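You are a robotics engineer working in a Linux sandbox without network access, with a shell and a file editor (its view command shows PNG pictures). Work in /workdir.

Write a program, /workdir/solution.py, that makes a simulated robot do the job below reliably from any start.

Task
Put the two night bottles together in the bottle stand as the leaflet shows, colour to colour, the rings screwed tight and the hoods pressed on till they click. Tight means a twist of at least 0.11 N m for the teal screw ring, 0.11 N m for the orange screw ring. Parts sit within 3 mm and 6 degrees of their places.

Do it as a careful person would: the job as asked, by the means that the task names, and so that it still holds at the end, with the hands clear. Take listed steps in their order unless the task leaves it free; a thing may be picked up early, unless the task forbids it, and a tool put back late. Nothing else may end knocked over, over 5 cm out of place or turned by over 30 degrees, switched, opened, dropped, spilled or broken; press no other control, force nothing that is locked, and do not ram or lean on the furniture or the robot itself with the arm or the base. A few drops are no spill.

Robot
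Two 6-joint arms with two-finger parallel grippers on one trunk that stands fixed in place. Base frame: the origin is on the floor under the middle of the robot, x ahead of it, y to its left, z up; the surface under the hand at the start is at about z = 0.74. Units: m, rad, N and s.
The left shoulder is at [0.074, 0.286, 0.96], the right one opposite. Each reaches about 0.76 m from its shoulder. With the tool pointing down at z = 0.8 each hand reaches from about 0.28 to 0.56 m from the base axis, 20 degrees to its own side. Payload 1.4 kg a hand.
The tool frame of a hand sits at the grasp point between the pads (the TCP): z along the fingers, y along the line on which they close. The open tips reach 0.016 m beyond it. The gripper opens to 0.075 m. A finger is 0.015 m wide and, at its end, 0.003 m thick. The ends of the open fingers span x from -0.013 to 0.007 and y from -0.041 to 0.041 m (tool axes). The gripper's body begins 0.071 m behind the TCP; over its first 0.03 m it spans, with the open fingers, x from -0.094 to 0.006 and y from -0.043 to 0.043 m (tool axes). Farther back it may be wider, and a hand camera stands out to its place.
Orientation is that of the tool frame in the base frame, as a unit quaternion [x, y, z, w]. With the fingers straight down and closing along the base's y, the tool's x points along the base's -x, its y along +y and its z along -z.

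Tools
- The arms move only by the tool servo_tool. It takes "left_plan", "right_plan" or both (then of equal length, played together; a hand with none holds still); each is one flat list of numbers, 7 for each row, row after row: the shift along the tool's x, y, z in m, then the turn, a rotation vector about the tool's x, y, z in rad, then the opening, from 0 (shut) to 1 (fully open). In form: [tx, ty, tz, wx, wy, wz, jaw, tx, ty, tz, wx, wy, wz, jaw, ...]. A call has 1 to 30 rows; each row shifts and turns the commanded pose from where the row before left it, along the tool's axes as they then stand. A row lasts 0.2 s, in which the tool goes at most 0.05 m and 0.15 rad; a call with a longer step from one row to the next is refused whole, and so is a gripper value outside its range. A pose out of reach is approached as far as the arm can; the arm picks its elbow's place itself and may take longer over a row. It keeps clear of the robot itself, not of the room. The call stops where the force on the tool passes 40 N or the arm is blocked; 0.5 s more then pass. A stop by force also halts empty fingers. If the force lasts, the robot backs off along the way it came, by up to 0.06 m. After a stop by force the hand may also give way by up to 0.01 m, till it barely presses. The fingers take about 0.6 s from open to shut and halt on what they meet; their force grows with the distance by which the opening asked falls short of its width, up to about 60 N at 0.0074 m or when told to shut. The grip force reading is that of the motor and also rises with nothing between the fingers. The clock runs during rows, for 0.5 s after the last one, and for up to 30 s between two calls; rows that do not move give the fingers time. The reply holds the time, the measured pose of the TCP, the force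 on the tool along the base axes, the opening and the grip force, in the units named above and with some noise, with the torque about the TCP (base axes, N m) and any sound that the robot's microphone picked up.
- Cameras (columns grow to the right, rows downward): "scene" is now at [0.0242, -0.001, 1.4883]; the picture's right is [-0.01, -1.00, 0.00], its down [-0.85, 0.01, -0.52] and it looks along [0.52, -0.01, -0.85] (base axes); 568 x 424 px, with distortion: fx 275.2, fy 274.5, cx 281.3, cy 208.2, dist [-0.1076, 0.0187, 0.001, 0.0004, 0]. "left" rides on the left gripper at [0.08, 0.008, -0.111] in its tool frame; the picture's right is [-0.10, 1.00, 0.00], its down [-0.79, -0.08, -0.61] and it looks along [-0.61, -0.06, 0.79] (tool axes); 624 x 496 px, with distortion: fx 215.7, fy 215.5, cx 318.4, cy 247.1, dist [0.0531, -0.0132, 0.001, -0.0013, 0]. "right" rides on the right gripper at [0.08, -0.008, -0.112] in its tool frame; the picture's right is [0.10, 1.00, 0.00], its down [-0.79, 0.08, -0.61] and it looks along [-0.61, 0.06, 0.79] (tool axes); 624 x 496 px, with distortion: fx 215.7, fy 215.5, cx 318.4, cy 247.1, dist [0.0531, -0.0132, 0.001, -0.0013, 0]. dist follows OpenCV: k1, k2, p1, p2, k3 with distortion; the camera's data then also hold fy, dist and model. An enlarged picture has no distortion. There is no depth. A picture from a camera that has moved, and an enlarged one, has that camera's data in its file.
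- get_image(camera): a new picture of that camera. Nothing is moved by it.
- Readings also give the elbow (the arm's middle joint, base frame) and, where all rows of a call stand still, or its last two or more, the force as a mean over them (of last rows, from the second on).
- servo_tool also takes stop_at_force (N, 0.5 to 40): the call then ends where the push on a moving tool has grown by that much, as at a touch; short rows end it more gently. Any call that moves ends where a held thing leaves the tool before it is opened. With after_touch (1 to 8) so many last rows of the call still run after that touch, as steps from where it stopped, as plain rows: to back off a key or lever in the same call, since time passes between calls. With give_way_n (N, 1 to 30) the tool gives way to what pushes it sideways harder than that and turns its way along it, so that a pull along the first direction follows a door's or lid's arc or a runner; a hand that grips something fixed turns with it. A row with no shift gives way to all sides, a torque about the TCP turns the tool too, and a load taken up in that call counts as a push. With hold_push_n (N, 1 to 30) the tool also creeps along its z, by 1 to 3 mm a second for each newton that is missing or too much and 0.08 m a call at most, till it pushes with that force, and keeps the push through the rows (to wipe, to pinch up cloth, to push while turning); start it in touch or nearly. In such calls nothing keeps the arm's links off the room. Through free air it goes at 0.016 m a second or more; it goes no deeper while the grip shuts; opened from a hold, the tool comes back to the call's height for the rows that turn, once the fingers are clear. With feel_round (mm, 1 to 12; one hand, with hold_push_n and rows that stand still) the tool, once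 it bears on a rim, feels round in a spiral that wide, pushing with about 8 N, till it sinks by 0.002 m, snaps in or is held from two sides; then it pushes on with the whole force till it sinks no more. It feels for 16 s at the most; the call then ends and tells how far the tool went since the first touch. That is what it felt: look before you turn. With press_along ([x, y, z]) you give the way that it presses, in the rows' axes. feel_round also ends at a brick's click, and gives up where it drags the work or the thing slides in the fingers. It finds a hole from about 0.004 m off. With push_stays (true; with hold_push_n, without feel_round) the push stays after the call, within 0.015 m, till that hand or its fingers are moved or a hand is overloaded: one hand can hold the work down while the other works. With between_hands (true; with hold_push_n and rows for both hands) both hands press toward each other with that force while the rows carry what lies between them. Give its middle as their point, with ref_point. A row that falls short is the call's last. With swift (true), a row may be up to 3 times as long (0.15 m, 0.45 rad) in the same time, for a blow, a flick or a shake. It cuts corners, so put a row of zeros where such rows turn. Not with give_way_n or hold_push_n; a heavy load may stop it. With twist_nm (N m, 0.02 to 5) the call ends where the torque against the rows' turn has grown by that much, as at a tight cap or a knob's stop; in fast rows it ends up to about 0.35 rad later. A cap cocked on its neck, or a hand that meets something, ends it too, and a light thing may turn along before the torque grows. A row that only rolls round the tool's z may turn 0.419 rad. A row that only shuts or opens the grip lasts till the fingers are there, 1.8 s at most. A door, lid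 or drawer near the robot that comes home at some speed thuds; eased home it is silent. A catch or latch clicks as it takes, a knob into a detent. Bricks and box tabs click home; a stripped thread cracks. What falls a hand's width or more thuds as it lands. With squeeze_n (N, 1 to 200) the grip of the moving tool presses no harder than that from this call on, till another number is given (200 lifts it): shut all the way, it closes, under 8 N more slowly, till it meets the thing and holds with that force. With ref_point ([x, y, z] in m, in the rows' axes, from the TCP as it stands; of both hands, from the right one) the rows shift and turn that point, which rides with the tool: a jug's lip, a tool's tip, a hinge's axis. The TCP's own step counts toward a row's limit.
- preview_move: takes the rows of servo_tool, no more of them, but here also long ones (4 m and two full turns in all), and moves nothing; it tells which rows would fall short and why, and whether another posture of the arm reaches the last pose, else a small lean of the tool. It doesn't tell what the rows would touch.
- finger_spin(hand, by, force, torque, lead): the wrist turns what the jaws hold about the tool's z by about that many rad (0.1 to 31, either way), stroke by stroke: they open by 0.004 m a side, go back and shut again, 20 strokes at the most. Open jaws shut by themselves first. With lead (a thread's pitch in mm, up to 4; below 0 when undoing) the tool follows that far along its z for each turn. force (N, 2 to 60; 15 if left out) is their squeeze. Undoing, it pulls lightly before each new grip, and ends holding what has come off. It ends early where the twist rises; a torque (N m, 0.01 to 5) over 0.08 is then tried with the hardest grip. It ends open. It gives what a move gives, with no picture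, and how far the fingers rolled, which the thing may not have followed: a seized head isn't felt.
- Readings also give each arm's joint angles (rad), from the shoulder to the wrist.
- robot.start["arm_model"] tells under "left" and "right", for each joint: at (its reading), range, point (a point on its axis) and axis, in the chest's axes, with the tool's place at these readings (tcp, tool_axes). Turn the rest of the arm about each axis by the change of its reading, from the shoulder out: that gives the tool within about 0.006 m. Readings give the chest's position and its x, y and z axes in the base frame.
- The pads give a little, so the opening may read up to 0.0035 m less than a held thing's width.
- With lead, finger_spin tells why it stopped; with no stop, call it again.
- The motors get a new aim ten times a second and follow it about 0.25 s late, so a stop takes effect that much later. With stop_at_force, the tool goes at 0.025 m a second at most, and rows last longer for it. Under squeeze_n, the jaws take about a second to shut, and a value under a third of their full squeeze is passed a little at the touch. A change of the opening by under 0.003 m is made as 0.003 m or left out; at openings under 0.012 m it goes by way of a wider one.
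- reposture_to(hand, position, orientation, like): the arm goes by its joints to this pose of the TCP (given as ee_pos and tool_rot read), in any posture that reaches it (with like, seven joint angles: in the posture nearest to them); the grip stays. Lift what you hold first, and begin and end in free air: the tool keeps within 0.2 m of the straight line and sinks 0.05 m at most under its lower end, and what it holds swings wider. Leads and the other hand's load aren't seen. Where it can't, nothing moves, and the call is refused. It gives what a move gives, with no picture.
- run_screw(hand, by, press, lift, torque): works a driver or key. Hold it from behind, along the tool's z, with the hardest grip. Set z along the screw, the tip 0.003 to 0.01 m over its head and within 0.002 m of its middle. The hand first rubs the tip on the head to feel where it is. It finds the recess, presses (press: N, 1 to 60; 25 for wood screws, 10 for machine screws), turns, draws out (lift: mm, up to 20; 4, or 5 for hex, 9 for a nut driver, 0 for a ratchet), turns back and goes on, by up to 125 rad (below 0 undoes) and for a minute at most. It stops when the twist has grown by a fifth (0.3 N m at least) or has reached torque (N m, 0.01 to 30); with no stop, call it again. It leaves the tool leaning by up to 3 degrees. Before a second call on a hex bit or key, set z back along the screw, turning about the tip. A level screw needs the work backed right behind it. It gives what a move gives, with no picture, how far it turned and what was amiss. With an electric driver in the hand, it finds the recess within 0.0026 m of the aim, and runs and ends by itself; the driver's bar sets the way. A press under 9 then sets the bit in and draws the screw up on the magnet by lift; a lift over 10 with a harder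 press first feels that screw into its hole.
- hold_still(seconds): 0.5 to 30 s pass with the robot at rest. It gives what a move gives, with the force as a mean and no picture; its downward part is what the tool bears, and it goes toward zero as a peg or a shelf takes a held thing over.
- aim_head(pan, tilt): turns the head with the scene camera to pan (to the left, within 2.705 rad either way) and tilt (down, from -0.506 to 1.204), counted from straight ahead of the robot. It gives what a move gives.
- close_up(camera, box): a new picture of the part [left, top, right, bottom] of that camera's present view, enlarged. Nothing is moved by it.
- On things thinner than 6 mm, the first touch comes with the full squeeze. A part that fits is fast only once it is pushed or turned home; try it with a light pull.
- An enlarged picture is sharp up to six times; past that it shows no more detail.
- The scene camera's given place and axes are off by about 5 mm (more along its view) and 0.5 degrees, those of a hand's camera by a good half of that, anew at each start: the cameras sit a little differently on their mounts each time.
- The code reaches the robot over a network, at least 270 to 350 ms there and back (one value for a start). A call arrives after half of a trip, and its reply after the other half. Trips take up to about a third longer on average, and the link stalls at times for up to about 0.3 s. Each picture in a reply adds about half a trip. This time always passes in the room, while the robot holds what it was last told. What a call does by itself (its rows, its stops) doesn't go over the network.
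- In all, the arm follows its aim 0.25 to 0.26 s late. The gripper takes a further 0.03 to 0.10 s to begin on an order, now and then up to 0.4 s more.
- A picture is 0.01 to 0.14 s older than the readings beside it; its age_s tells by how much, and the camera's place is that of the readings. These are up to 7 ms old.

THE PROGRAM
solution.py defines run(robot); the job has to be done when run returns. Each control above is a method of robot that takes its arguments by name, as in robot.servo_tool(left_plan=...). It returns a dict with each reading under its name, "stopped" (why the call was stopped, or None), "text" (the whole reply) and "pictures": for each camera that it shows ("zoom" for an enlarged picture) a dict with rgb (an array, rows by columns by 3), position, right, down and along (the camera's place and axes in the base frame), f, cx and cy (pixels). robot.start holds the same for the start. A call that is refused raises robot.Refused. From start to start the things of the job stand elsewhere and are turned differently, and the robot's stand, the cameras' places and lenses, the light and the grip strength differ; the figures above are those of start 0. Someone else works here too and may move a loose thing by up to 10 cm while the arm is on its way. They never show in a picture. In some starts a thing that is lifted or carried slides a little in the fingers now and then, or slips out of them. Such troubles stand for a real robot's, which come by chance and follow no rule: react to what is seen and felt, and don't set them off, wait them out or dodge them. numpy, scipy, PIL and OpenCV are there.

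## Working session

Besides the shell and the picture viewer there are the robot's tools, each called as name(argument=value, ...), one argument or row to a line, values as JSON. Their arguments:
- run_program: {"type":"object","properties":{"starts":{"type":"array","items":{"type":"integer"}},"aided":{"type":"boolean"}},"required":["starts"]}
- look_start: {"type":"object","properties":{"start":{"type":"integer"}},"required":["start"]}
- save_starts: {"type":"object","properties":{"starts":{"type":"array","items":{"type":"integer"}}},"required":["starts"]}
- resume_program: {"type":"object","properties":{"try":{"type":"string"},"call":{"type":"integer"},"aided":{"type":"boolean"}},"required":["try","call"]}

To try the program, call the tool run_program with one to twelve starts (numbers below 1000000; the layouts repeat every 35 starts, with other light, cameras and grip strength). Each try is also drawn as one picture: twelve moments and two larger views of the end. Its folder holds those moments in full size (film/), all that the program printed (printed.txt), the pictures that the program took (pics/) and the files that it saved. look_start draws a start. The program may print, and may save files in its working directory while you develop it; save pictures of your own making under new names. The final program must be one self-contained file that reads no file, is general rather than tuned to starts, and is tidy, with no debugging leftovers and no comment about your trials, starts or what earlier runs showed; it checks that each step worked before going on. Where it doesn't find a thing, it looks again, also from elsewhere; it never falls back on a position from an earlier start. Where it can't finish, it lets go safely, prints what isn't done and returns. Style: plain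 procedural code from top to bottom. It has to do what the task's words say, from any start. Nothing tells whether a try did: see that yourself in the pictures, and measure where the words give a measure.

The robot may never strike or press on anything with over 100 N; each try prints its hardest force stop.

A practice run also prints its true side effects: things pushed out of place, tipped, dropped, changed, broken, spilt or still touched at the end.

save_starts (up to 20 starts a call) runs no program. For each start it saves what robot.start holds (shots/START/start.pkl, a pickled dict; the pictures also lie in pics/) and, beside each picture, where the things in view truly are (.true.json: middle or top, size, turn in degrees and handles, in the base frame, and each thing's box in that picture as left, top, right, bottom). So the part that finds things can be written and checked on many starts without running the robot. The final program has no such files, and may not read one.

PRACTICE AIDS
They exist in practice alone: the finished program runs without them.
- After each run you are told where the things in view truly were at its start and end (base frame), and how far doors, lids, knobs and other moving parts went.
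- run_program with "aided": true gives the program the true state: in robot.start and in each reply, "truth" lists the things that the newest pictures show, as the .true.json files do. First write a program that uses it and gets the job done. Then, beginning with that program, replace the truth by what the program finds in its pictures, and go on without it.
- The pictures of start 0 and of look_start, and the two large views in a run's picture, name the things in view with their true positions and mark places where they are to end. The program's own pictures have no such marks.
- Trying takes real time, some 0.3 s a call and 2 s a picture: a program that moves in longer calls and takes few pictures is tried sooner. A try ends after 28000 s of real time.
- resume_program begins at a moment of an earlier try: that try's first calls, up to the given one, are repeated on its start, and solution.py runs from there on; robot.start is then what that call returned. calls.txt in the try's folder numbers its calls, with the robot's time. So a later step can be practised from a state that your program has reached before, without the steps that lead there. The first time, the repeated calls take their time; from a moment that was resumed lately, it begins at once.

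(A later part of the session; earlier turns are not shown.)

```bash
cd /workdir; cat src/f_plan.py; cat dev/devrun.py dev/load.py
```

```text
# ---------------------------------------------------------------- planning

AZIMUTHS = np.radians(np.arange(0, 360, 10))
LEANS = np.radians([-30, -15, 0, 10, 20, 28, 36, 43, 50, 58, 68, 78, 90])
CRUISE = TABLE + 0.118      # over this height the hands clear whatever stands loose on the table
FAR = 0.03                  # clearances are not worked out beyond this


def piece_points(slabs, spacing):
    """Points on the surface of a convex piece of the gripper."""
    points = []
    for a, b in zip(slabs, slabs[1:]):
        for t in np.linspace(0, 1, int(abs(a[0] - b[0]) / spacing) + 2):
            z, x0, x1, y0, y1 = np.add(np.multiply(a, 1 - t), np.multiply(b, t))
            xs, ys = (np.linspace(low, high, int((high - low) / spacing) + 2) for low, high in ((x0, x1), (y0, y1)))
            points += [(x, y, z) for x in xs for y in ys if t == 0 or x in xs[[0, -1]] or y in ys[[0, -1]]]
    return np.array(points) / 1000


FINGER_POINTS = np.vstack([piece_points(slabs, spacing) for slabs, spacing in zip(FINGER_PIECES, (6, 10, 22))])
BODY_POINTS = np.vstack([piece_points(slabs, 16) for slabs in BODY_PIECES])


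def gripper_points(opening):
    finger = FINGER_POINTS + [0, opening / 2, 0]
    return np.vstack([finger, finger * [1, -1, 1], BODY_POINTS]).astype(np.float32)


def part_distance(kind, local):
    table = SHAPES[kind].distance
    r = np.minimum(np.hypot(local[..., 0], local[..., 1]) * 1000 + 0.5, table.shape[1] - 1)
    return table[np.clip(local[..., 2] * 1000 + 40.5, 0, len(table) - 1).astype(int), r.astype(int)]


def free_distance(points, skip=()):
    """How far points are from the nearest obstacle over the table, up to FAR."""
    flat = points.reshape(-1, 3)
    x, y, z = np.ascontiguousarray(flat.T)
    distance = np.minimum(np.maximum(x - 0.18, z - 0.9), FAR)
    distance = np.minimum(distance, np.maximum(np.hypot(x - 0.06, np.abs(y) - 0.3) - 0.07, z - 1.02))
    if S.leaflet is not None:
        depth, across, height = ((flat - S.leaflet[0]) @ S.leaflet[1]).T
        face = (height * LEAFLET[0] - depth * LEAFLET[2]) / np.hypot(LEAFLET[0], LEAFLET[2])
        distance = np.minimum(distance, np.max([face, np.abs(across) - LEAFLET[1] / 2, height - LEAFLET[2]], 0) - 0.006)
    for kind, (length, width, thickness, corner) in PLATES.items():
        if plate_pose(kind):
            p, R = plate_pose(kind)
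            near = np.flatnonzero(z < TABLE + thickness + FAR)
            local = (flat[near] - p) @ R
            aside = np.linalg.norm(np.maximum(np.abs(local[:, :2]) - [length / 2, width / 2] + corner, 0), axis=1)
            distance[near] = np.minimum(distance[near], np.hypot(np.maximum(aside - corner, 0),
                                                                 np.maximum(local[:, 2] - thickness, 0)))
    for name, part in S.parts.items():
        if located(name) and name not in skip and part.parent not in SIDE:
            p, R, _ = frame(name)
            shape = SHAPES[part.kind]
            middle, bound = p + R[:, 2] * shape.height / 2, np.hypot(shape.radius, shape.height / 2) + FAR
            near = np.flatnonzero((np.abs(x - middle[0]) < bound) & (np.abs(y - middle[1]) < bound)
                                  & (z < middle[2] + bound))
            distance[near] = np.minimum(distance[near], part_distance(part.kind, (flat[near] - p) @ R))
    return distance.reshape(points.shape[:-1])


def placed(points, p, R):
    """Points of the tool frame in the base frame, for each of the poses p, R."""
    return p[..., None, :].astype(np.float32) + points @ np.swapaxes(R, -1, -2).astype(np.float32)


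def reach_margin(hand, p, R):
    """How far the arm is from its nearest limit at these poses, in rad."""
    joints, spare = solve_arm(hand, p, R)
    return np.minimum(np.minimum(joints - JOINT_LOW, JOINT_HIGH - joints).min(-1), spare * 12)


def way_in(R):
    """The direction, nearest to the vertical, in which open jaws can leave what lies between them."""
    return unit(UP - R[..., 1] * R[..., 2:, 1])


def hover_rise(points, p, R, least):
    """How far over p the tool hovers: by least, and so that all its points are at the cruising height."""
    return np.maximum(least, CRUISE - p[..., 2] - (R[..., 2, :] @ points.T).min(-1))


def grip_table(kind):
    """Tool poses that grip a part, in the part's frame, by lean and azimuth."""
    R = tool_axes(AZIMUTHS, LEANS[:, None])
    on_axis = np.stack([0.0007 + 0.003 * np.sin(LEANS), 0 * LEANS, 0.013 - 0.005 * ramp(LEANS, 0.8, 1.5)], -1)
    p = -np.einsum("laij,lj->lai", R, on_axis)
    p[..., 2] = GRIPS[kind][0] - (R[..., 2, :] @ np.array([[0.0065, 0, 0.016], [-0.005, 0, 0.016]]).T).min(-1)
    return p, R


def rate(hand, p, R, opening, rise, skip):
    """The cost of working at each of these tool poses and of hovering over it; infinite where it can't be done."""
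    way = way_in(R)
    margin = np.min([reach_margin(hand, p + shift, R) for shift in (-0.004 * UP, way * 0.04, UP * rise[..., None])], 0)
    able = (margin > 0.03) & (way[..., 2] > 0.5) & (R[..., 2, 2] < 0.1)
    points = gripper_points(opening)
    need = np.interp(points[:, 2], [-0.06, 0.01], [0.007, 0.002])
    path = p[able][:, None] + way[able][:, None] * np.array([0, 0.012, 0.03, 0.055])[:, None]
    cloud = placed(points, path, R[able][:, None])
    room = np.minimum((free_distance(cloud, skip) - need).min((1, 2)),
                      4 * (cloud[:, 0, :, 2] - TABLE - need).min(1) + 0.002)
    slant = np.arccos(np.clip(-R[able][:, 2, 2], -1, 1))
    cost = np.full(able.shape, np.inf)
    cost[able] = np.where(room > 0, 0.08 / margin[able] + 2 * ramp(-room, -0.014, 0) ** 2 + slant ** 2 + 0.3 * slant
                          + (R[able][:, 2, 0] > 0) * slant + 2 * R[able][:, 2, 1] ** 2
                          + 0.1 * np.abs(solve_arm(hand, p[able], R[able])[0][:, 5]), np.inf)
    return cost


def jaw_widths(kind):
    """Openings for going round a part: a roomy one and one for tight places."""
    return min(OPEN, GRIPS[kind][1] + 0.022), GRIPS[kind][1] + 0.009


def stack_of(name):
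    return [f"{S.parts[name].colour} {kind}" for kind in SEATS if S.parts[f"{S.parts[name].colour} {kind}"].seated]


def rise_for(name, foot, axes, p, R, opening, least):
    """How high the tool hovers over the poses p, R for picking or placing a part at foot, axes."""
    lowest = foot[2] + (SHAPES[S.parts[name].kind].skin @ axes[2]).min()
    return hover_rise(gripper_points(opening), p, R, max(least, CRUISE - 0.02 - lowest))


def rate_grips(hand, name, foot, axes, opening, least, skip):
    """The cost of each grip of grip_table on a part at this pose."""
    p, R = grip_table(S.parts[name].kind)
    p, R = foot + p @ axes.T, axes @ R
    return rate(hand, p, R, opening, rise_for(name, foot, axes, p, R, opening, least), skip)


def plan_move(name, start, end, depth, skip=()):
    """The best hand and grip for taking a part from the pose start to the pose end; None if there is none."""
    kind, plans = S.parts[name].kind, []
    wide, narrow = jaw_widths(kind)
    for hand in SIDE:
        there = rate_grips(hand, name, *end, narrow, depth + 0.015, [name, *skip]).min(1)
        for opening, extra in ((wide, 0), (narrow, 0.8)) if np.isfinite(there).any() else ():
            cost = rate_grips(hand, name, *start, opening, 0.05, [name, *skip]) + there[:, None] + extra
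            best = np.unravel_index(cost.argmin(), cost.shape)
            plans.append(SimpleNamespace(cost=cost[best], hand=hand, grip=best, opening=opening))
            if cost[best] < there.min() + 1.2:
                break
    return min((plan for plan in plans if np.isfinite(plan.cost)), key=lambda plan: plan.cost, default=None)


def held_by(hand):
    return next((name for name, part in S.parts.items() if part.known and part.parent == hand), None)


def moving_points(hand):
    """Points of the gripper and of what it holds, in the tool frame."""
    points, name = gripper_points(S.reply[hand + "_opening"]), held_by(hand)
    if name is None:
        return points
    (p, R, _), (foot, axes, _) = frame(hand), frame(name)
    return np.vstack([points, (foot + SHAPES[S.parts[name].kind].skin[::17] @ axes.T - p) @ R]).astype(np.float32)


def raised(hand, p, R, rise):
    """Joint angles for a pose that is raised, and drawn towards the shoulder as far as that takes."""
    spots = p + UP * rise + np.arange(0, 0.25, 0.01)[:, None] * unit((shoulder(hand) - p) * [1, 1, 0])
    axes = np.broadcast_to(R, (len(spots), 3, 3))
    joints = solve_arm(hand, spots, axes)[0][np.argmax(np.minimum(reach_margin(hand, spots, axes), 0.06))]
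    return np.clip(joints, JOINT_LOW + 0.02, JOINT_HIGH - 0.02)


def plan_route(hand, p, R):
    """Tool poses along a path to p, R that is straight in the joints, by way of higher poses if need be."""
    now, turned, _ = frame(hand)
    points, routes = moving_points(hand), []
    for first, second in ((0, 0), (0.03, 0.03), (0.07, 0), (0, 0.07), (0.07, 0.07), (0.12, 0.12), (0.18, 0.18)):
        stations = [solve_arm(hand, now, turned)[0], raised(hand, now, turned, first), raised(hand, p, R, second),
                    solve_arm(hand, p, R)[0]]
        joints = np.vstack([np.linspace(a, b, int(np.abs(b - a).max() / 0.03) + 2) for a, b in zip(stations, stations[1:])])
        spots, axes = (np.array(column) for column in zip(*(arm_frames(hand, q)[2:] for q in joints)))
        cloud = placed(points, spots, axes)
        room = np.minimum(free_distance(cloud), cloud[..., 2] - CRUISE + FAR).min(1)
        steps = np.maximum(np.linalg.norm(np.diff(spots, axis=0), axis=1),
                           0.3 * np.abs(np.diff(joints, axis=0)).max(1))
        gone = np.r_[0, np.cumsum(steps)]
        wanted = np.minimum(np.minimum(room[0] + 0.2 * gone, room[-1] + 0.2 * (gone[-1] - gone)) - 0.004, 0.022)
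        marks = np.searchsorted(gone, np.linspace(0, gone[-1], int(gone[-1] / 0.03) + 2)[1:-1])
        routes.append(((room - wanted).min(), [(spots[i], axes[i]) for i in marks] + [(p, R)]))
        if routes[-1][0] >= 0:
            break
    return max(routes, key=lambda route: route[0])[1]
"""development wrapper: the real program plus logging, overlays and checkpoints"""
import sys,traceback,builtins;sys.path.insert(0,'/workdir/dev')
import load
from load import *
G=load.__dict__
LOG=None
def log(*a):
    LOG.write(f'#{S.robot.n} '+' '.join(str(x) for x in a)+'\n');LOG.flush()
class Log:
    def __init__(s,robot,n=0): s.r=robot;s.start=robot.start;s.Refused=robot.Refused;s.n=n;s.truth=robot.start.get('truth');s.f=open('texts.txt','w')
    def __getattr__(s,name):
        def f(**k):
            s.n+=1
            r=getattr(s.r,name)(**k)
            if r.get('truth'): s.truth=r['truth']
            s.f.write(f"#{s.n} {name} { {a:(b if not a.endswith('_plan') else (len(b)//7,np.round(np.reshape(b,(-1,7))[:,:6].sum(0),4).tolist(),b[-1])) for a,b in k.items()} }\n{r['text']}\n\n");s.f.flush()
            extra=[l for l in r['text'].split('\n') if l and not l.startswith(('left_','right_','time_s','chest','head','left joints','right joints'))]
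            if extra and name not in('get_image','close_up'): log('  TEXT',' '.join(extra)[:260])
            return r
        return f
mm=lambda v:np.round(np.asarray(v)*1000,1).tolist()
def checkpoint(tag=''):
    d={k:v for k,v in S.__dict__.items() if k not in('robot','whole')}
    d['reply']={k:v for k,v in d['reply'].items() if k!='pictures'}
    d['whole']={c:SimpleNamespace(**{k:x for k,x in v.__dict__.items() if k not in('rgb','gx','gy','maps','free','off_plates')}) for c,v in S.whole.items()}
    pickle.dump(d,open(f'state_{S.robot.n}.pkl','wb'));log('CHECKPOINT',tag,'t',S.reply['time_s'],'cpu %.0f'%time.process_time())
def terr(n):
    if not S.robot.truth or not located(n): return ''
    c=middle_of(n);T=[t for t in S.robot.truth if t['name'].split()[-1]==S.parts[n].kind]
    if not T: return ''
    t=min(T,key=lambda t:np.linalg.norm(c-t['centre']));return 'true %s t%d est-true %s'%(np.round(np.array(t['centre'])*1000).astype(int).tolist(),t['tilt'],mm(c-t['centre']))
def wrap(name,before=None,after=None):
    f=G[name]
    def g(*a,**k):
        if before: before(*a,**k)
        r=f(*a,**k)
        if after: after(r,*a,**k)
        return r
    G[name]=g
def st(h):
    r=S.reply;return 'F %s T %s o %s/%s'%(np.round(r.get(h+'_mean force',r[h+'_ft_force']),1).tolist(),r[h+'_ft_torque'],r[h+'_opening'],r[h+'_gripper_force'])
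last={}
def obs_after(f,view,names):
    last['f']=f
    if not hasattr(view,'tag'): view.tag=S.robot.n if not any(v is view for v in last.get('views',[])) else S.robot.n-len(last['views'])+1+[v is view for v in last['views']].index(True);view.fits={}
    view.fits.update(f);cv2.imwrite(f'o{view.tag:03d}.jpg',draw(view,view.fits))
def fs(views=None):
    F=[getattr(v,'fits',{}) for v in last['views']] if views is None else [last['f']]
    return ' | '.join(' '.join('%s:%.2f/%d%s'%(n[0]+n.split()[1][:3],f.quality,f.surprise,'' if f.good else '!') for n,f in fits.items()) for fits in F)
def state():
    d={k:v for k,v in S.__dict__.items() if k not in('robot','whole')}
    d['reply']={k:v for k,v in d['reply'].items() if k!='pictures'}
    return d
def cal(n):
    if os.path.exists('/workdir/dev/CAL'):
        V=[{k:(x.astype(np.float16) if k=='rgb' else x) for k,x in v.__dict__.items() if k not in('gx','gy','fits')} for v in last['views']]
        pickle.dump((n,state(),V,S.robot.truth),open(f'cal_{S.robot.n:03d}.pkl','wb'))
def inst():
    wrap('observe',after=obs_after)
    wrap('look_closely',after=lambda r,h,n,o=():log(' look',n,fs(),'x',mm(S.x[S.block[n]][:3]) if S.parts[n].parent else '',np.round(np.degrees(S.x[S.block[n]][3:]),1).tolist(),terr(n)))
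    wrap('close_views',after=lambda r,h,n:last.update(views=r,fits=[]))
    wrap('look_closely',after=lambda r,h,n,o=():cal(n))
    wrap('sits_right',after=lambda r,h,n,o:(cal(n),log(' sits',r,n,fs(),'x',mm(S.x[S.block[n]][:3]),np.round(np.degrees(S.x[S.block[n]][3:]),1).tolist(),terr(n))))
    wrap('watch',after=lambda r,h,n:log(' watch',S.arms[OTHER[h]].watching))
    wrap('press_home',after=lambda r,h:log('  pressed',mm(frame(h)[0]),st(h),S.clicks))
    wrap('check_table',after=lambda r,v:log(' check',v.camera,fs(1),'missing',missing()))
    wrap('search',after=lambda r,v:log(' search',v[0].camera,'missing',missing()))
    wrap('accept',after=lambda r,n,*a:log('  found',n,mm(middle_of(n)),'tilt %d'%np.degrees(np.arccos(frame(n)[1][2,2])),terr(n)))
    wrap('observe_fingers',after=lambda f,v:log(' fingers',v.camera,f and round(f.quality,2)))
    wrap('fit_in',before=lambda n:checkpoint('fit_in '+n))
    wrap('screw_on',before=lambda n:checkpoint('screw_on '+n))
    wrap('seat',before=lambda h,n:checkpoint('seat '+n))
    wrap('pick',before=lambda n,p:log('pick',n,p.hand,'lean',round(np.degrees(LEANS[p.grip[0]])),'az',p.grip[1]*10,'cost %.1f'%p.cost,'open',mm(p.opening)))
    wrap('plan_strokes',after=lambda r,n:log('strokes',r[0],np.round(np.degrees([LEANS[r[1]],r[2],r[3]]))))
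    wrap('travel',after=lambda r,h,p,R:log(' travel',h,mm(p),'miss',mm(p-frame(h)[0]),st(h)))
    wrap('approach',after=lambda r,h,goal,way,end,stride,**k:log('  appr',mm(end),r,'miss',mm(goal()[0]+way*end-frame(h)[0]),'rot %.1f'%np.degrees(np.linalg.norm(rotvec(goal()[1]@frame(h)[1].T))),st(h)))
    wrap('set_jaws',after=lambda r,h,w,**k:log('  jaws',mm(w),st(h)))
    wrap('press',after=lambda r,h,f:log('  press',mm(frame(h)[0]),st(h)))
    wrap('unload',before=lambda h:log('  unload from',mm(frame(h)[0]),st(h)),after=lambda r,h:log('  unloaded',mm(frame(h)[0]),st(h)))
    wrap('rise',after=lambda r,h,*a:log('  rise',st(h)))
    def pr(*a): log('PRINT',*a);builtins.print(f'#{S.robot.n}',*a)
    G['print']=pr
def run(robot):
    global LOG
    LOG=open('log.txt','w');inst()
    s=os.getcwd().split('_start')[-1];cfg=json.load(open('/workdir/dev/resume.json')) if os.path.exists('/workdir/dev/resume.json') else {}
    try:
        if robot.start['time_s']>0.5:
            r,n=cfg[s];S.__dict__.update(pickle.load(open(f'/workdir/runs/{r}/state_{n}.pkl','rb')));S.robot=Log(robot,n)
            G['get_ready']=lambda r:None;G['run'](S.robot)
        else:
            S.robot=Log(robot);G['run'](S.robot)
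    except Exception:
        log(traceback.format_exc());builtins.print(traceback.format_exc()[-600:])
    log('END t',S.reply['time_s'],'cpu %.0f'%time.process_time())
import glob,pickle,json,sys,time,os
exec(compile(''.join(open(f).read() for f in sorted(glob.glob('/workdir/src/*.py'))),'/tmp/sol_all.py','exec'))
open('/tmp/sol_all.py','w').write(''.join(open(f).read() for f in sorted(glob.glob('/workdir/src/*.py'))))
np.set_printoptions(precision=4,suppress=True,linewidth=170)
cv2.setNumThreads(1)
def truth_parts(T,sx=.056,sy=.006):
    out={};cnt={}
    for t in T:
        k=t['name'].split()[-1];c=np.array([*t['centre'][:2],.74])
        if k=='stand':
            a=np.radians(t['yaw']);u=np.array([np.cos(a),np.sin(a),0]);w=np.array([-u[1],u[0],0])
            out['orange socket']=c+u*sx+w*sy;out['teal socket']=c-u*sx+w*sy
        elif k in PROFILES and not t['tilt']:
            col=t['name'].split()[0]
            if col not in COLOURS: col=COLOURS[cnt.get(k,0)];cnt[k]=cnt.get(k,0)+1
            out[f'{col} {k}']=c
    return out
def draw(view,fits,sc=1,gam=1):
    im=cv2.resize((255*(view.rgb[...,::-1]/255)**gam).astype(np.uint8),None,fx=sc,fy=sc,interpolation=cv2.INTER_CUBIC)
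    for n,f in fits.items():
        col=(0,255,0) if getattr(f,'good',True) else (0,0,255)
        for u in (f.uv+.5)*sc-.5:
            if np.all(abs(u)<5000): cv2.circle(im,(int(u[0]*16),int(u[1]*16)),9,col,-1,cv2.LINE_AA,4)
        u=f.uv.max(0)*sc;cv2.putText(im,'%.2f %d'%(f.quality,getattr(f,'surprise',0)),(int(np.clip(u[0]-30,0,im.shape[1]-70)),int(np.clip(u[1]+10,12,im.shape[0]-3))),0,.42,(0,255,255),1)
    return im
```

```bash
cd /workdir; cat src/g_steps.py
```

```text
# ---------------------------------------------------------------- keeping track of the parts

def middle_of(name):
    p, R, _ = frame(name)
    return p + R[:, 2] * SHAPES[S.parts[name].kind].height / 2


def missing():
    return [name for name, part in S.parts.items() if not part.known and part.kind != "sleeve"]


def check_table(view):
    """Takes in all the parts in a view, and forgets those that should show plainly but are not there."""
    fits = observe(view, sorted(S.parts, key=lambda name: np.linalg.norm(frame(name)[0] - view.p) if located(name) else 0))
    for name, fit in fits.items():
        plain = fit.share > 0.55 and view.f[0] / np.linalg.norm(middle_of(name) - view.p) > 500
        if plain and fit.quality < 0.25 and S.parts[name].parent is None:
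            kind = S.parts[name].kind
            for lost in [f"{colour} {kind}" for colour in COLOURS] if kind in PLATES else [name]:
                S.parts[lost].known = False
    return fits


def survey():
    """Finds the parts with the head's camera, and any that it doesn't show with the hands' cameras."""
    for hand in SIDE:
        park(hand)
    whole = whole_view("scene")
    S.leaflet = find_leaflet(whole)
    tiles = [enlarged_view("scene", np.array([0.47, y, TABLE]), 0.27) for y in (0.33, 0, -0.33)]
    for tile in tiles:
        check_table(tile)
    search(tiles)
    for name in S.parts:
        if located(name) and S.parts[name].parent is None and frame(name)[1][2, 2] < 0.95:
            observe(enlarged_view("scene", middle_of(name), 0.07), S.parts)
    for hand, side in SIDE.items():
        for x, y, azimuth in ((0.33, 0.42, -0.5), (0.4, 0.2, -0.3), (0.4, 0.0, -0.7), (0.3, 0.1, -1.3)):
            if missing() and held_by(hand) is None:
                travel(hand, np.array([x, y * side, 0.97]), tool_axes(azimuth * side, 0.1))
                search([whole_view(hand)])
        park(hand)


def look_round(hand):
    """Checks the table from the hand's camera, and looks for what has been moved. True if all is as it was."""
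    view, before = whole_view(hand), missing()
    check_table(view)
    if missing() == before:
        return True
    search([view])
    return False


def watch(hand, name):
    """Takes the idle hand to where its camera sees the work on a part across the view of the working hand."""
    eye, work = OTHER[hand], middle_of(name) * [1, 1, 0] + UP * (TABLE + 0.1)
    own = unit(work - aim(S.whole[hand]).p)
    busy = np.vstack([arm_balls(hand, S.arms[hand].joints), placed(moving_points(hand)[::9], *frame(hand)[:2])])
    marks = work + np.array([(x, y, z) for x in (-1, 1) for y in (-1, 1) for z in (-3, -1.5, 0, 1)]) * 0.02
    others = [(S.parts[n].kind, *frame(n)[:2]) for n in S.parts
              if located(n) and np.linalg.norm((middle_of(n) - work)[:2]) > 0.04]
    stations = []
    for bearing in SIDE[hand] * np.radians(np.arange(20, 161, 10)):
        for distance in (0.26, 0.33, 0.42):
            p = work + [-distance * np.cos(bearing), -distance * np.sin(bearing), 0.1]
            R = tool_axes(bearing, 0.6)
            body = np.vstack([arm_balls(eye, solve_arm(eye, p, R)[0]), placed(gripper_points(OPEN)[::9], p, R)])
            if reach_margin(eye, p, R) > 0.15 and free_distance(body[6:]).min() > 0.025 \
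                    and np.linalg.norm(body[:, None] - busy, axis=-1).min() > 0.17:
                camera = p + R @ S.arms[eye].mount[0]
                hidden = np.any([hidden_by(SHAPES[kind], (marks - at) @ axes, (camera - at) @ axes)
                                 for kind, at, axes in others], axis=0)
                stations.append((np.linalg.norm(np.cross(own, unit(work - camera))) - distance - hidden.mean(), p, R))
    if stations:
        S.arms[eye].jaw = 1.0
        travel(eye, *max(stations, key=lambda station: station[0])[1:])
        observe(whole_view(eye), [n for n in S.parts if S.parts[n].parent is None])
        S.arms[eye].watching = True


def close_views(hand, name):
    """Enlarged pictures of a part, from the working hand and from the other one if it watches."""
    middle = middle_of(name)
    views = [enlarged_view(hand, middle - UP * 0.01, max(0.055, SHAPES[S.parts[name].kind].height * 0.75))]
    if S.arms[OTHER[hand]].watching:
        half = (middle[2] - TABLE) / 2
        views.append(enlarged_view(OTHER[hand], middle - UP * (half - 0.02), half + 0.025))
    return views


def look_closely(hand, name, others=()):
    """Fits a part, and these others, in enlarged pictures. True if that part was seen."""
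    fits = [observe(view, [*others, name]).get(name) for view in close_views(hand, name)]
    return any(fit and fit.good for fit in fits)


def take_hold(hand, name):
    """Notes that a part now rides with the hand, square between the pads."""
    (p, R, _), (foot, axes, _) = frame(hand), frame(name)
    across, axis = np.array([0.0, 1, 0]), unit(axes[:, 2] @ R * [1, 0, 1])
    put_part(name, hand, (foot - p) @ R * [1, 0, 1], [0.0005, 0.0003, 0.0005, 0.008, 0.01],
             np.stack([np.cross(across, axis), across, axis], -1))


def allow_for_sliding(name, slide, swing):
    """A held part may have slid along the pads, and swung about the line between them."""
    block = S.block[name]
    pivoting = np.r_[np.cross([0, 1, 0], S.x[block][:3] - [0, 0, 0.01]), 0, 1] * swing
    loosen(name, [slide, 0, slide, 0, 0])
    S.P[block, block] += np.outer(pivoting, pivoting)


def carrying_pose(hand, name, foot, axes, spin):
    """The tool pose that has the held part at foot, axes, with the jaws turned by spin about its axis."""
    (p, R, _), (own_foot, own_axes, _) = frame(hand), frame(name)
    across = R[:, 1] @ own_axes
    M = axes @ rot(UP * (spin - np.arctan2(-across[0], across[1]))) @ own_axes.T
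    return foot + M @ (p - own_foot), M @ R


# ---------------------------------------------------------------- picking and placing

def go_over(hand, p, R, height):
    """Parks the other hand, and takes this one to hover over the pose."""
    park(OTHER[hand])
    travel(hand, p + UP * height, R)


def pick(name, plan):
    hand, kind = plan.hand, S.parts[name].kind
    offset, hold = (table[plan.grip] for table in grip_table(kind))

    def goal():
        foot, axes, _ = frame(name)
        return foot + axes @ offset, axes @ hold

    S.arms[hand].jaw = plan.opening / OPEN
    height = rise_for(name, *frame(name)[:2], *goal(), plan.opening, 0.05)
    go_over(hand, *goal(), height)
    loosen(name, [0.003, 0.003, 0, 0, 0])
    require(look_round(hand), "something has been moved")
    way = way_in(goal()[1])
    for gap in (0.045, 0.022):
        require(approach(hand, goal, way, gap, 0.015), f"the fingers met something at the {name}")
        loosen(name, [0.001, 0.001, 0, 0, 0])
        if not look_closely(hand, name):
            S.parts[name].known = False
            raise Setback(f"the {name} is not where it was")
    approach(hand, goal, way, 0.008, 0.007)
    line_up(hand, goal, way, 0, 0.0013)
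    set_jaws(hand, 0, rest=6, squeeze_n=GRIPS[kind][2])
    require(gripping(hand, name), f"the jaws did not close on the {name} as they should")
    take_hold(hand, name)
    rise(hand, height)


def bring(hand, name, end, depth, close, support):
    """Carries the held part to the pose end(), the last of the way straight down past the parts support."""
    narrow = jaw_widths(S.parts[name].kind)[1]
    p, R = (np.array(column) for column in zip(*(carrying_pose(hand, name, *end(), spin) for spin in AZIMUTHS)))
    height = rise_for(name, *end(), p, R, narrow, depth + 0.015)
    cost = rate(hand, p, R, narrow, height, support)
    require(np.isfinite(cost.min()), f"the {name} can't be taken to its place in this grip")
    best = cost.argmin()

    def goal():
        return carrying_pose(hand, name, *end(), AZIMUTHS[best])

    go_over(hand, *goal(), height[best])
    allow_for_sliding(name, 0.003, 0.08)
    unmoved = look_round(hand)
    require(unmoved or (all(map(located, support)) and np.linalg.norm(goal()[0] - p[best]) < 0.015), "the stand has been moved")
    watch(hand, name)
    require(look_closely(hand, name, support), f"the {name} does not show in the {hand} hand")
    if depth > close + 0.02:
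        line_up(hand, goal, UP, depth + 0.004, 0.003)
    for _ in range(3):
        require(approach(hand, goal, UP, close + 0.013, 0.012), f"the {name} meets something on its way down")
        allow_for_sliding(name, 0.001, 0.03)
        look_closely(hand, name, support)
        line_up(hand, goal, UP, close + 0.002, 0.001)
        approach(hand, goal, UP, 0, 0.005, steer=0)
        allow_for_sliding(name, 0.001, 0.06)
        look_closely(hand, name, support)
        gap = offset_from(hand, goal, UP)[0]
        if gap < 0.0035 and frame(name)[1][2, 2] > np.cos(0.09):
            return
        rise(hand, close + 0.022 - gap)
    raise Setback(f"the {name} does not go down into its place")


def unsettle(name, shift, swing):
    """A part that was let go may have shifted, and tipped about the place where it was held."""
    block, height = S.block[name], GRIPS[S.parts[name].kind][0]
    loosen(name, [shift] * 3 + [0, 0])
    for tipping in np.array([[0, height, 0, 1, 0], [-height, 0, 0, 0, 1]]) * swing:
        S.P[block, block] += np.outer(tipping, tipping)


def let_go(hand, name, parent):
    """Opens the jaws, notes the part as resting on parent, and lifts the hand clear."""
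    kind = S.parts[name].kind
    unload(hand)
    (foot, axes, _), (p, R, _) = frame(name), frame(parent)
    set_jaws(hand, jaw_widths(kind)[1] + 0.004, rest=4)
    put_part(name, parent, (foot - p) @ R, [0.0] * 5, R.T @ turn_onto(UP, axes[:, 2]))
    rise(hand, 0.05, way_in(frame(hand)[1]))


def seat_of(name):
    """What a part is seated on, and the pose of its foot there."""
    base, height = f"{S.parts[name].colour} {SEATS[S.parts[name].kind][0]}", SEATS[S.parts[name].kind][1]
    p, R, _ = frame(base)
    return base, p + R[:, 2] * height, np.eye(3)


def sits_right(hand, name, support):
    """Looks whether a part that was let go fits the pictures best in its place, or in some other pose."""
    kind = S.parts[name].kind
    base, height = seat_of(name)[0], SEATS[kind][1]
    views = close_views(hand, name)
    for view in views:
        observe(view, support)
    before, trials = (S.x.copy(), S.P.copy()), []
    for shift, swing in ((0.0007, 0.01), (0.002, 0.07), (0.004, 0.2)):
        S.x, S.P = before[0].copy(), before[1].copy()
        put_part(name, base, UP * height, [0.0] * 5)
        unsettle(name, shift, swing)
        for view in views[::-1] + views[::-1]:
            observe(view, [name])
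        fits = [fit for fit in (fit_part(view, name) for view in views) if fit]
        trials.append((np.mean([fit.quality for fit in fits] or [0]) - 0.25 * swing, S.x, S.P))
    quality, S.x, S.P = max(trials, key=lambda trial: trial[0])
    S.parts[name].known = quality > 0.27
    require(S.parts[name].known, f"the {name} does not show in its place")
    foot, axes, _ = frame(name)
    miss = foot + (axes[:, 2] - UP) * GRIPS[kind][0] - seat_of(name)[1]
    return np.linalg.norm(miss[:2]) < 0.003 and miss[2] < 0.0025 and axes[2, 2] > np.cos(0.08)


def press_home(hand):
    """Presses the held hood down, harder and harder, till it clicks."""
    set_jaws(hand, 0, squeeze_n=45)
    for _ in range(10):
        if S.clicks or upward_force(hand) > 32:
            break
        nudge(hand, -UP * 0.003, step=0.001, rest=3)


def seat(hand, name):
    """Puts the held part in its place on the stand, and looks whether it sits right."""
    kind, colour = S.parts[name].kind, S.parts[name].colour
    _, height, depth, close = SEATS[kind]
    base, support = seat_of(name)[0], [f"{colour} socket", *stack_of(name)]
    loosen(f"{colour} socket", [0.001, 0.001, 0, 0, 0])
    S.clicks = 0
    bring(hand, name, lambda: seat_of(name)[1:], depth, close, support)
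    if kind == "hood":
        press_home(hand)
    let_go(hand, name, base)
    loosen(f"{colour} socket", [0.0007, 0.0007, 0, 0, 0])
    require(sits_right(hand, name, support), f"the {name} sits askew")
    require(kind != "hood" or S.clicks, f"the {name} did not click")
    S.parts[name].seated, S.parts[name].fast = True, kind != "ring"
    if kind == "teat":
        put_part(name, base, np.r_[S.x[S.block[name]][:2], height], [0.0007, 0.0007, 0.0003, 0.005, 0.005])
    else:
        put_part(name, base, UP * height, [0.0003, 0.0003, 0.001 if kind == "ring" else 0.0002, 0.002, 0.002])


def press(hand, force):
    """Presses straight down with this force for a moment."""
    play(hand, [], rest=10, hold_push_n=force, press_along=(-UP @ S.arms[hand].command[1]).tolist())


def back_off():
    """After a setback: opens a hand that holds nothing, and lifts both hands clear of the table."""
    for hand in SIDE:
        name = held_by(hand)
        if name is not None and not gripping(hand, name):
            S.parts[name].known = False
            name = None
        if name is None and S.reply[hand + "_gripper_force"] > 2:
            set_jaws(hand, min(OPEN, S.reply[hand + "_opening"] + 0.014), rest=3)
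        p, R, _ = frame(hand)
        height = hover_rise(moving_points(hand), p, R, 0)
        if height > 0.005 or free_distance(placed(moving_points(hand), p, R)).min() < 0.012:
            nudge(hand, UP * max(height, 0.04), step=0.012)


def fit_in(name):
    """Takes a part from wherever it is to its place on the stand."""
    kind = S.parts[name].kind
    if not all(map(located, (name, seat_of(name)[0]))) or missing():
        survey()
    require(located(name) and located(seat_of(name)[0]), f"the {name} or its place is not to be seen")
    hand = S.parts[name].parent
    if hand not in SIDE:
        plan = plan_move(name, frame(name)[:2], seat_of(name)[1:], SEATS[kind][2], stack_of(name))
        require(plan is not None, f"the {name} can't be reached")
        pick(name, plan)
        hand = plan.hand
    seat(hand, name)


# ---------------------------------------------------------------- screwing

def plan_strokes(name):
    """The hand, the lean and the range of azimuths that turn a ring best."""
    foot, plans = seat_of(name)[1], []
    for hand in SIDE:
        cost = rate_grips(hand, name, foot - UP * 0.002, np.eye(3), OPEN, 0.05, stack_of(name))
        for lean, start, count in np.ndindex(len(LEANS), len(AZIMUTHS), 19):
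            if count >= 5:
                worst = cost[lean, (start - np.arange(count + 1)) % len(AZIMUTHS)].max()
                plans.append((worst + 18 / (count - 2), hand, lean, AZIMUTHS[start], AZIMUTHS[count]))
    best = min(plans)
    require(np.isfinite(best[0]), f"the {name} can't be reached for turning")
    return best[1:]


def screw_on(name):
    """Screws a ring down in strokes. The push keeps the bottle from turning along, and limits the twist."""
    hand, lean, start, sweep = plan_strokes(name)
    offset, hold = (table[lean, 0] for table in grip_table("ring"))
    support = [f"{S.parts[name].colour} socket", *(other for other in stack_of(name) if other != name)]
    pushing = dict(turn=0.1, rest=0, hold_push_n=16, press_along=(-UP @ hold).tolist())

    def goal(turned=0.0):
        spin = rot(UP * (start - turned))
        return frame(name)[0] + spin @ offset, spin @ hold

    def turned_so_far():
        across = frame(hand)[1][:, 1]
        return (start - np.arctan2(-across[0], across[1]) + 1) % (2 * np.pi) - 1

    def arc(first, last):
        """Poses from the present one round the ring's axis."""
        angles = np.linspace(first, last, int(abs(last - first) / 0.095) + 2)
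        poses = [reading_for(hand, *goal(angle)) for angle in angles]
        p, R = S.arms[hand].command
        return [(p + spot - poses[0][0], axes) for spot, axes in poses[1:]]

    S.arms[hand].jaw = 1.0
    go_over(hand, *goal(), 0.05)
    look_round(hand)
    watch(hand, name)
    approach(hand, goal, UP, 0.012, 0.013)
    for _ in range(int(14 / sweep) + 3):
        loosen(name, [0, 0, 0.001, 0, 0])
        loosen(support[0], [0.0007, 0.0007, 0, 0, 0])
        require(look_closely(hand, name, support), f"the {name} does not show on its bottle")
        line_up(hand, goal, UP, 0, 0.001)
        set_jaws(hand, 0, rest=5, squeeze_n=40)
        require(gripping(hand, name), f"the jaws did not close on the {name} as they should")
        press(hand, 16)
        reply = play(hand, arc(0, sweep - 0.35), twist_nm=0.15, **pushing)
        S.x[S.block[name]][2] -= THREAD_PITCH * turned_so_far() / (2 * np.pi)
        tight = False
        if "torque" in (reply["stopped"] or ""):
            press(hand, 16)
            reply = play(hand, arc(turned_so_far(), turned_so_far() + 0.35), **pushing)
            tight = reply[hand + "_ft_torque"][2] > 0.17
        unload(hand)
        set_jaws(hand, OPEN, rest=3)
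        rise(hand, 0.008)
        if tight:
            loosen(name, [0, 0, 0.001, 0, 0])
            look_closely(hand, name, support)
            if S.x[S.block[name]][2] < TIGHT_HEIGHT + 0.0012:
                S.parts[name].fast = True
                return rise(hand, 0.045)
        check_move(hand, play(hand, arc(turned_so_far(), 0), rest=4))
    raise Setback(f"the {name} does not get tight")


# ---------------------------------------------------------------- the job

def share_out(kind):
    """Tubes and teats have no colour: gives each bottle the one that is easier to bring to it."""
    a, b = (f"{colour} {kind}" for colour in COLOURS)
    if all(S.parts[name].known and S.parts[name].parent is None for name in (a, b)):
        plans = [plan_move(name, frame(source)[:2], seat_of(name)[1:], SEATS[kind][2], [source, *stack_of(name)])
                 for name in (a, b) for source in (a, b)]
        costs = [plan.cost if plan else 20 for plan in plans]
        if costs[1] + costs[2] < costs[0] + costs[3]:
            S.block[a], S.block[b], S.parts[a].R, S.parts[b].R = S.block[b], S.block[a], S.parts[b].R, S.parts[a].R


def get_ready(robot):
    cv2.setNumThreads(1)
    S.robot = robot
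    start_filter(robot.start)
    call("aim_head", pan=0.0, tilt=1.02)
    for hand in SIDE:
        park(hand)
        picture = robot.close_up(camera=hand, box=[230, 170, 430, 330])["pictures"]["zoom"]
        observe_fingers(take_in(hand, picture))
    survey()


def still_to_do():
    """The parts that are not yet fitted, in the leaflet's order."""
    names = [f"{colour} {kind}" for kind in SEATS for colour in COLOURS]
    return [name for name in names if not (S.parts[name].seated and S.parts[name].fast)]


def assemble():
    setbacks = dict.fromkeys(S.parts, 0)
    while still_to_do():
        kind = S.parts[still_to_do()[0]].kind
        names = [name for name in still_to_do() if S.parts[name].kind == kind]
        name = min(names, key=lambda name: (not S.parts[name].seated, S.parts[name].parent is None, setbacks[name]))
        try:
            if S.parts[name].seated:
                screw_on(name)
            else:
                if kind in ("tube", "teat") and len(names) == 2:
                    share_out(kind)
                fit_in(name)
        except Setback as setback:
            print(f"{setback}")
            back_off()
            setbacks[name] += 1
            if setbacks[name] > 4:
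                return


def run(robot):
    get_ready(robot)
    assemble()
    for hand in SIDE:
        park(hand)
    print("Not done: " + ", ".join(still_to_do()) if still_to_do() else "Both bottles are put together.")
```

View /workdir/start0/pics/000_scene.png

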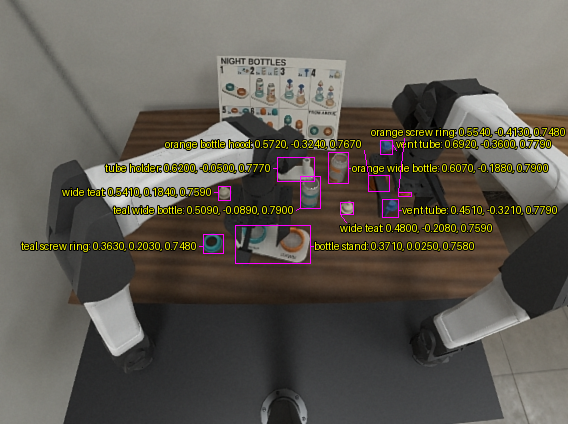

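```bash
cd /workdir/runs; for s in 1 2 3 4; do echo == $s; grep -E "PRINT|END|pick|strokes" 024_start$s/log.txt | cut -c1-170; done; ls -la --time-style=full-iso 024_start1/log.txt 024_start1/state_*.pkl | head -30
```

```text
== 1
#9 pick teal bottle left lean 10 az 350 cost 0.4 open 75.0
#63 pick orange bottle right lean 36 az 20 cost 1.6 open 75.0
#119 pick teal tube right lean 20 az 0 cost 0.8 open 44.4
#169 pick orange tube left lean 36 az 350 cost 1.4 open 44.4
#216 pick teal teat right lean 10 az 20 cost 0.6 open 53.6
#252 PRINT the right hand does not get to its place
#272 pick orange teat left lean 28 az 20 cost 1.1 open 53.6
#321 pick teal ring left lean 10 az 350 cost 0.5 open 72.3
#368 strokes left [  0.  50. 180.]
#408 PRINT the jaws did not close on the teal ring as they should
#410 strokes left [  0.  50. 180.]
#440 PRINT the jaws did not close on the teal ring as they should
#442 strokes left [  0.  50. 180.]
#459 PRINT the jaws did not close on the teal ring as they should
#461 strokes left [  0.  50. 180.]
#490 pick orange ring right lean 20 az 30 cost 0.8 open 72.3
#547 strokes left [ 10.  50. 170.]
#565 PRINT the jaws did not close on the orange ring as they should
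#567 strokes left [ 10.  50. 170.]
#663 pick teal hood left lean 10 az 0 cost 0.5 open 75.0
#721 pick orange hood right lean 20 az 0 cost 0.8 open 75.0
#785 PRINT Both bottles are put together.
#785 END t 1654.8 cpu 54
== 2
#9 pick teal bottle left lean 10 az 320 cost 0.7 open 75.0
#58 pick orange bottle right lean 36 az 10 cost 1.4 open 75.0
#109 pick teal tube left lean 20 az 0 cost 0.8 open 44.4
#179 pick orange tube left lean 28 az 10 cost 1.1 open 44.4
#233 pick teal teat left lean 20 az 320 cost 0.8 open 53.6
#275 pick orange teat left lean 20 az 20 cost 0.9 open 53.6
#323 pick teal ring left lean 20 az 350 cost 0.7 open 72.3
#372 strokes left [ 20.  50. 140.]
#462 pick orange ring left lean 20 az 310 cost 1.0 open 72.3
#511 strokes left [ 36.  30. 120.]
#542 PRINT the orange ring does not show on its bottle
#543 strokes left [ 36.  30. 120.]
#556 PRINT the orange ring does not show on its bottle
#557 strokes left [ 36.  40. 130.]
#568 PRINT the orange ring does not show on its bottle
#568 strokes left [ 36.  40. 130.]
#581 PRINT the orange ring does not show on its bottle
#581 strokes left [ 36.  40. 130.]
#593 PRINT the orange ring does not show on its bottle
#595 PRINT Not done: orange ring, teal hood, orange hood
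#595 END t 1233.3 cpu 44
== 3
#9 pick teal bottle left lean 20 az 330 cost 0.7 open 75.0
#56 pick orange bottle right lean 36 az 0 cost 1.4 open 75.0
#104 pick teal tube right lean 10 az 10 cost 0.5 open 44.4
#113 PRINT the teal tube is not where it was
#119 pick orange tube left lean 20 az 350 cost 0.9 open 44.4
#175 PRINT the teal tube can't be reached
#175 PRINT the teal tube can't be reached
#175 PRINT the teal tube can't be reached
#175 PRINT the teal tube can't be reached
#178 PRINT Not done: teal tube, teal teat, orange teat, teal ring, orange ring, teal hood, orange hood
#178 END t 347.6 cpu 20
== 4
#9 pick teal bottle left lean 36 az 0 cost 1.9 open 75.0
#59 pick orange bottle left lean 20 az 310 cost 0.7 open 75.0
#109 pick teal tube right lean 28 az 30 cost 1.1 open 44.4
#159 pick orange tube left lean 20 az 10 cost 0.7 open 44.4
#206 pick teal teat left lean 43 az 10 cost 1.9 open 53.6
#251 pick orange teat left lean 43 az 340 cost 2.7 open 53.6
#302 pick teal ring left lean 10 az 20 cost 0.5 open 72.3
#350 strokes left [  0.  60. 180.]
#418 pick orange ring right lean 43 az 10 cost 2.2 open 72.3
#469 strokes left [ 10.  70. 180.]
#527 pick teal hood left lean 10 az 290 cost 0.6 open 75.0
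#587 pick orange hood left lean 20 az 340 cost 0.9 open 75.0
#645 PRINT Both bottles are put together.
#645 END t 1320.4 cpu 50
-rw-r--r-- 1 agent agent  52559 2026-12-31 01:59:57.387101646 +0000 024_start1/log.txt
-rw-r--r-- 1 agent agent 354015 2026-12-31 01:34:41.879046255 +0000 024_start1/state_119.pkl
-rw-r--r-- 1 agent agent 307457 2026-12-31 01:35:17.971764371 +0000 024_start1/state_144.pkl
-rw-r--r-- 1 agent agent 381757 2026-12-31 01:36:03.297896769 +0000 024_start1/state_169.pkl
-rw-r--r-- 1 agent agent 315532 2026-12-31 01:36:35.054893056 +0000 024_start1/state_188.pkl
-rw-r--r-- 1 agent agent 351429 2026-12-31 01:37:24.059961516 +0000 024_start1/state_216.pkl
-rw-r--r-- 1 agent agent 360418 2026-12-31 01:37:59.262696947 +0000 024_start1/state_237.pkl
-rw-r--r-- 1 agent agent 368209 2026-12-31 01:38:35.263054785 +0000 024_start1/state_253.pkl
-rw-r--r-- 1 agent agent 339942 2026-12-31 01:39:24.100296501 +0000 024_start1/state_272.pkl
-rw-r--r-- 1 agent agent 259113 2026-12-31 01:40:02.161744992 +0000 024_start1/state_299.pkl
-rw-r--r-- 1 agent agent 300848 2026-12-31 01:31:42.860921753 +0000 024_start1/state_32.pkl
-rw-r--r-- 1 agent agent 325995 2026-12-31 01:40:50.034769838 +0000 024_start1/state_321.pkl
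-rw-r--r-- 1 agent agent 297284 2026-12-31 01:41:19.281812365 +0000 024_start1/state_342.pkl
-rw-r--r-- 1 agent agent 338733 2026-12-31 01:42:13.987477734 +0000 024_start1/state_368.pkl
-rw-r--r-- 1 agent agent 333539 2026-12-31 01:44:19.326566384 +0000 024_start1/state_410.pkl
-rw-r--r-- 1 agent agent 332928 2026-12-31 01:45:49.770360913 +0000 024_start1/state_442.pkl
-rw-r--r-- 1 agent agent 333413 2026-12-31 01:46:25.638671285 +0000 024_start1/state_461.pkl
-rw-r--r-- 1 agent agent 332864 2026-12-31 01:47:36.169420111 +0000 024_start1/state_490.pkl
-rw-r--r-- 1 agent agent 383177 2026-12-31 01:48:20.847076188 +0000 024_start1/state_517.pkl
-rw-r--r-- 1 agent agent 324910 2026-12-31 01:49:31.340725276 +0000 024_start1/state_547.pkl
-rw-r--r-- 1 agent agent 313864 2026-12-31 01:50:13.896099700 +0000 024_start1/state_567.pkl
-rw-r--r-- 1 agent agent 345062 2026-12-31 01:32:48.910141226 +0000 024_start1/state_63.pkl
-rw-r--r-- 1 agent agent 313877 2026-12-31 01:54:56.710708653 +0000 024_start1/state_663.pkl
-rw-r--r-- 1 agent agent 259974 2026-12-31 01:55:35.402240506 +0000 024_start1/state_688.pkl
-rw-r--r-- 1 agent agent 286409 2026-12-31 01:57:10.235417884 +0000 024_start1/state_721.pkl
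-rw-r--r-- 1 agent agent 268422 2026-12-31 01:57:42.162429471 +0000 024_start1/state_741.pkl
-rw-r--r-- 1 agent agent 316007 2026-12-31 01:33:20.933500437 +0000 024_start1/state_84.pkl
-rw-r--r-- 1 agent agent 180889 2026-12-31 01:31:08.295038449 +0000 024_start1/state_9.pkl
```

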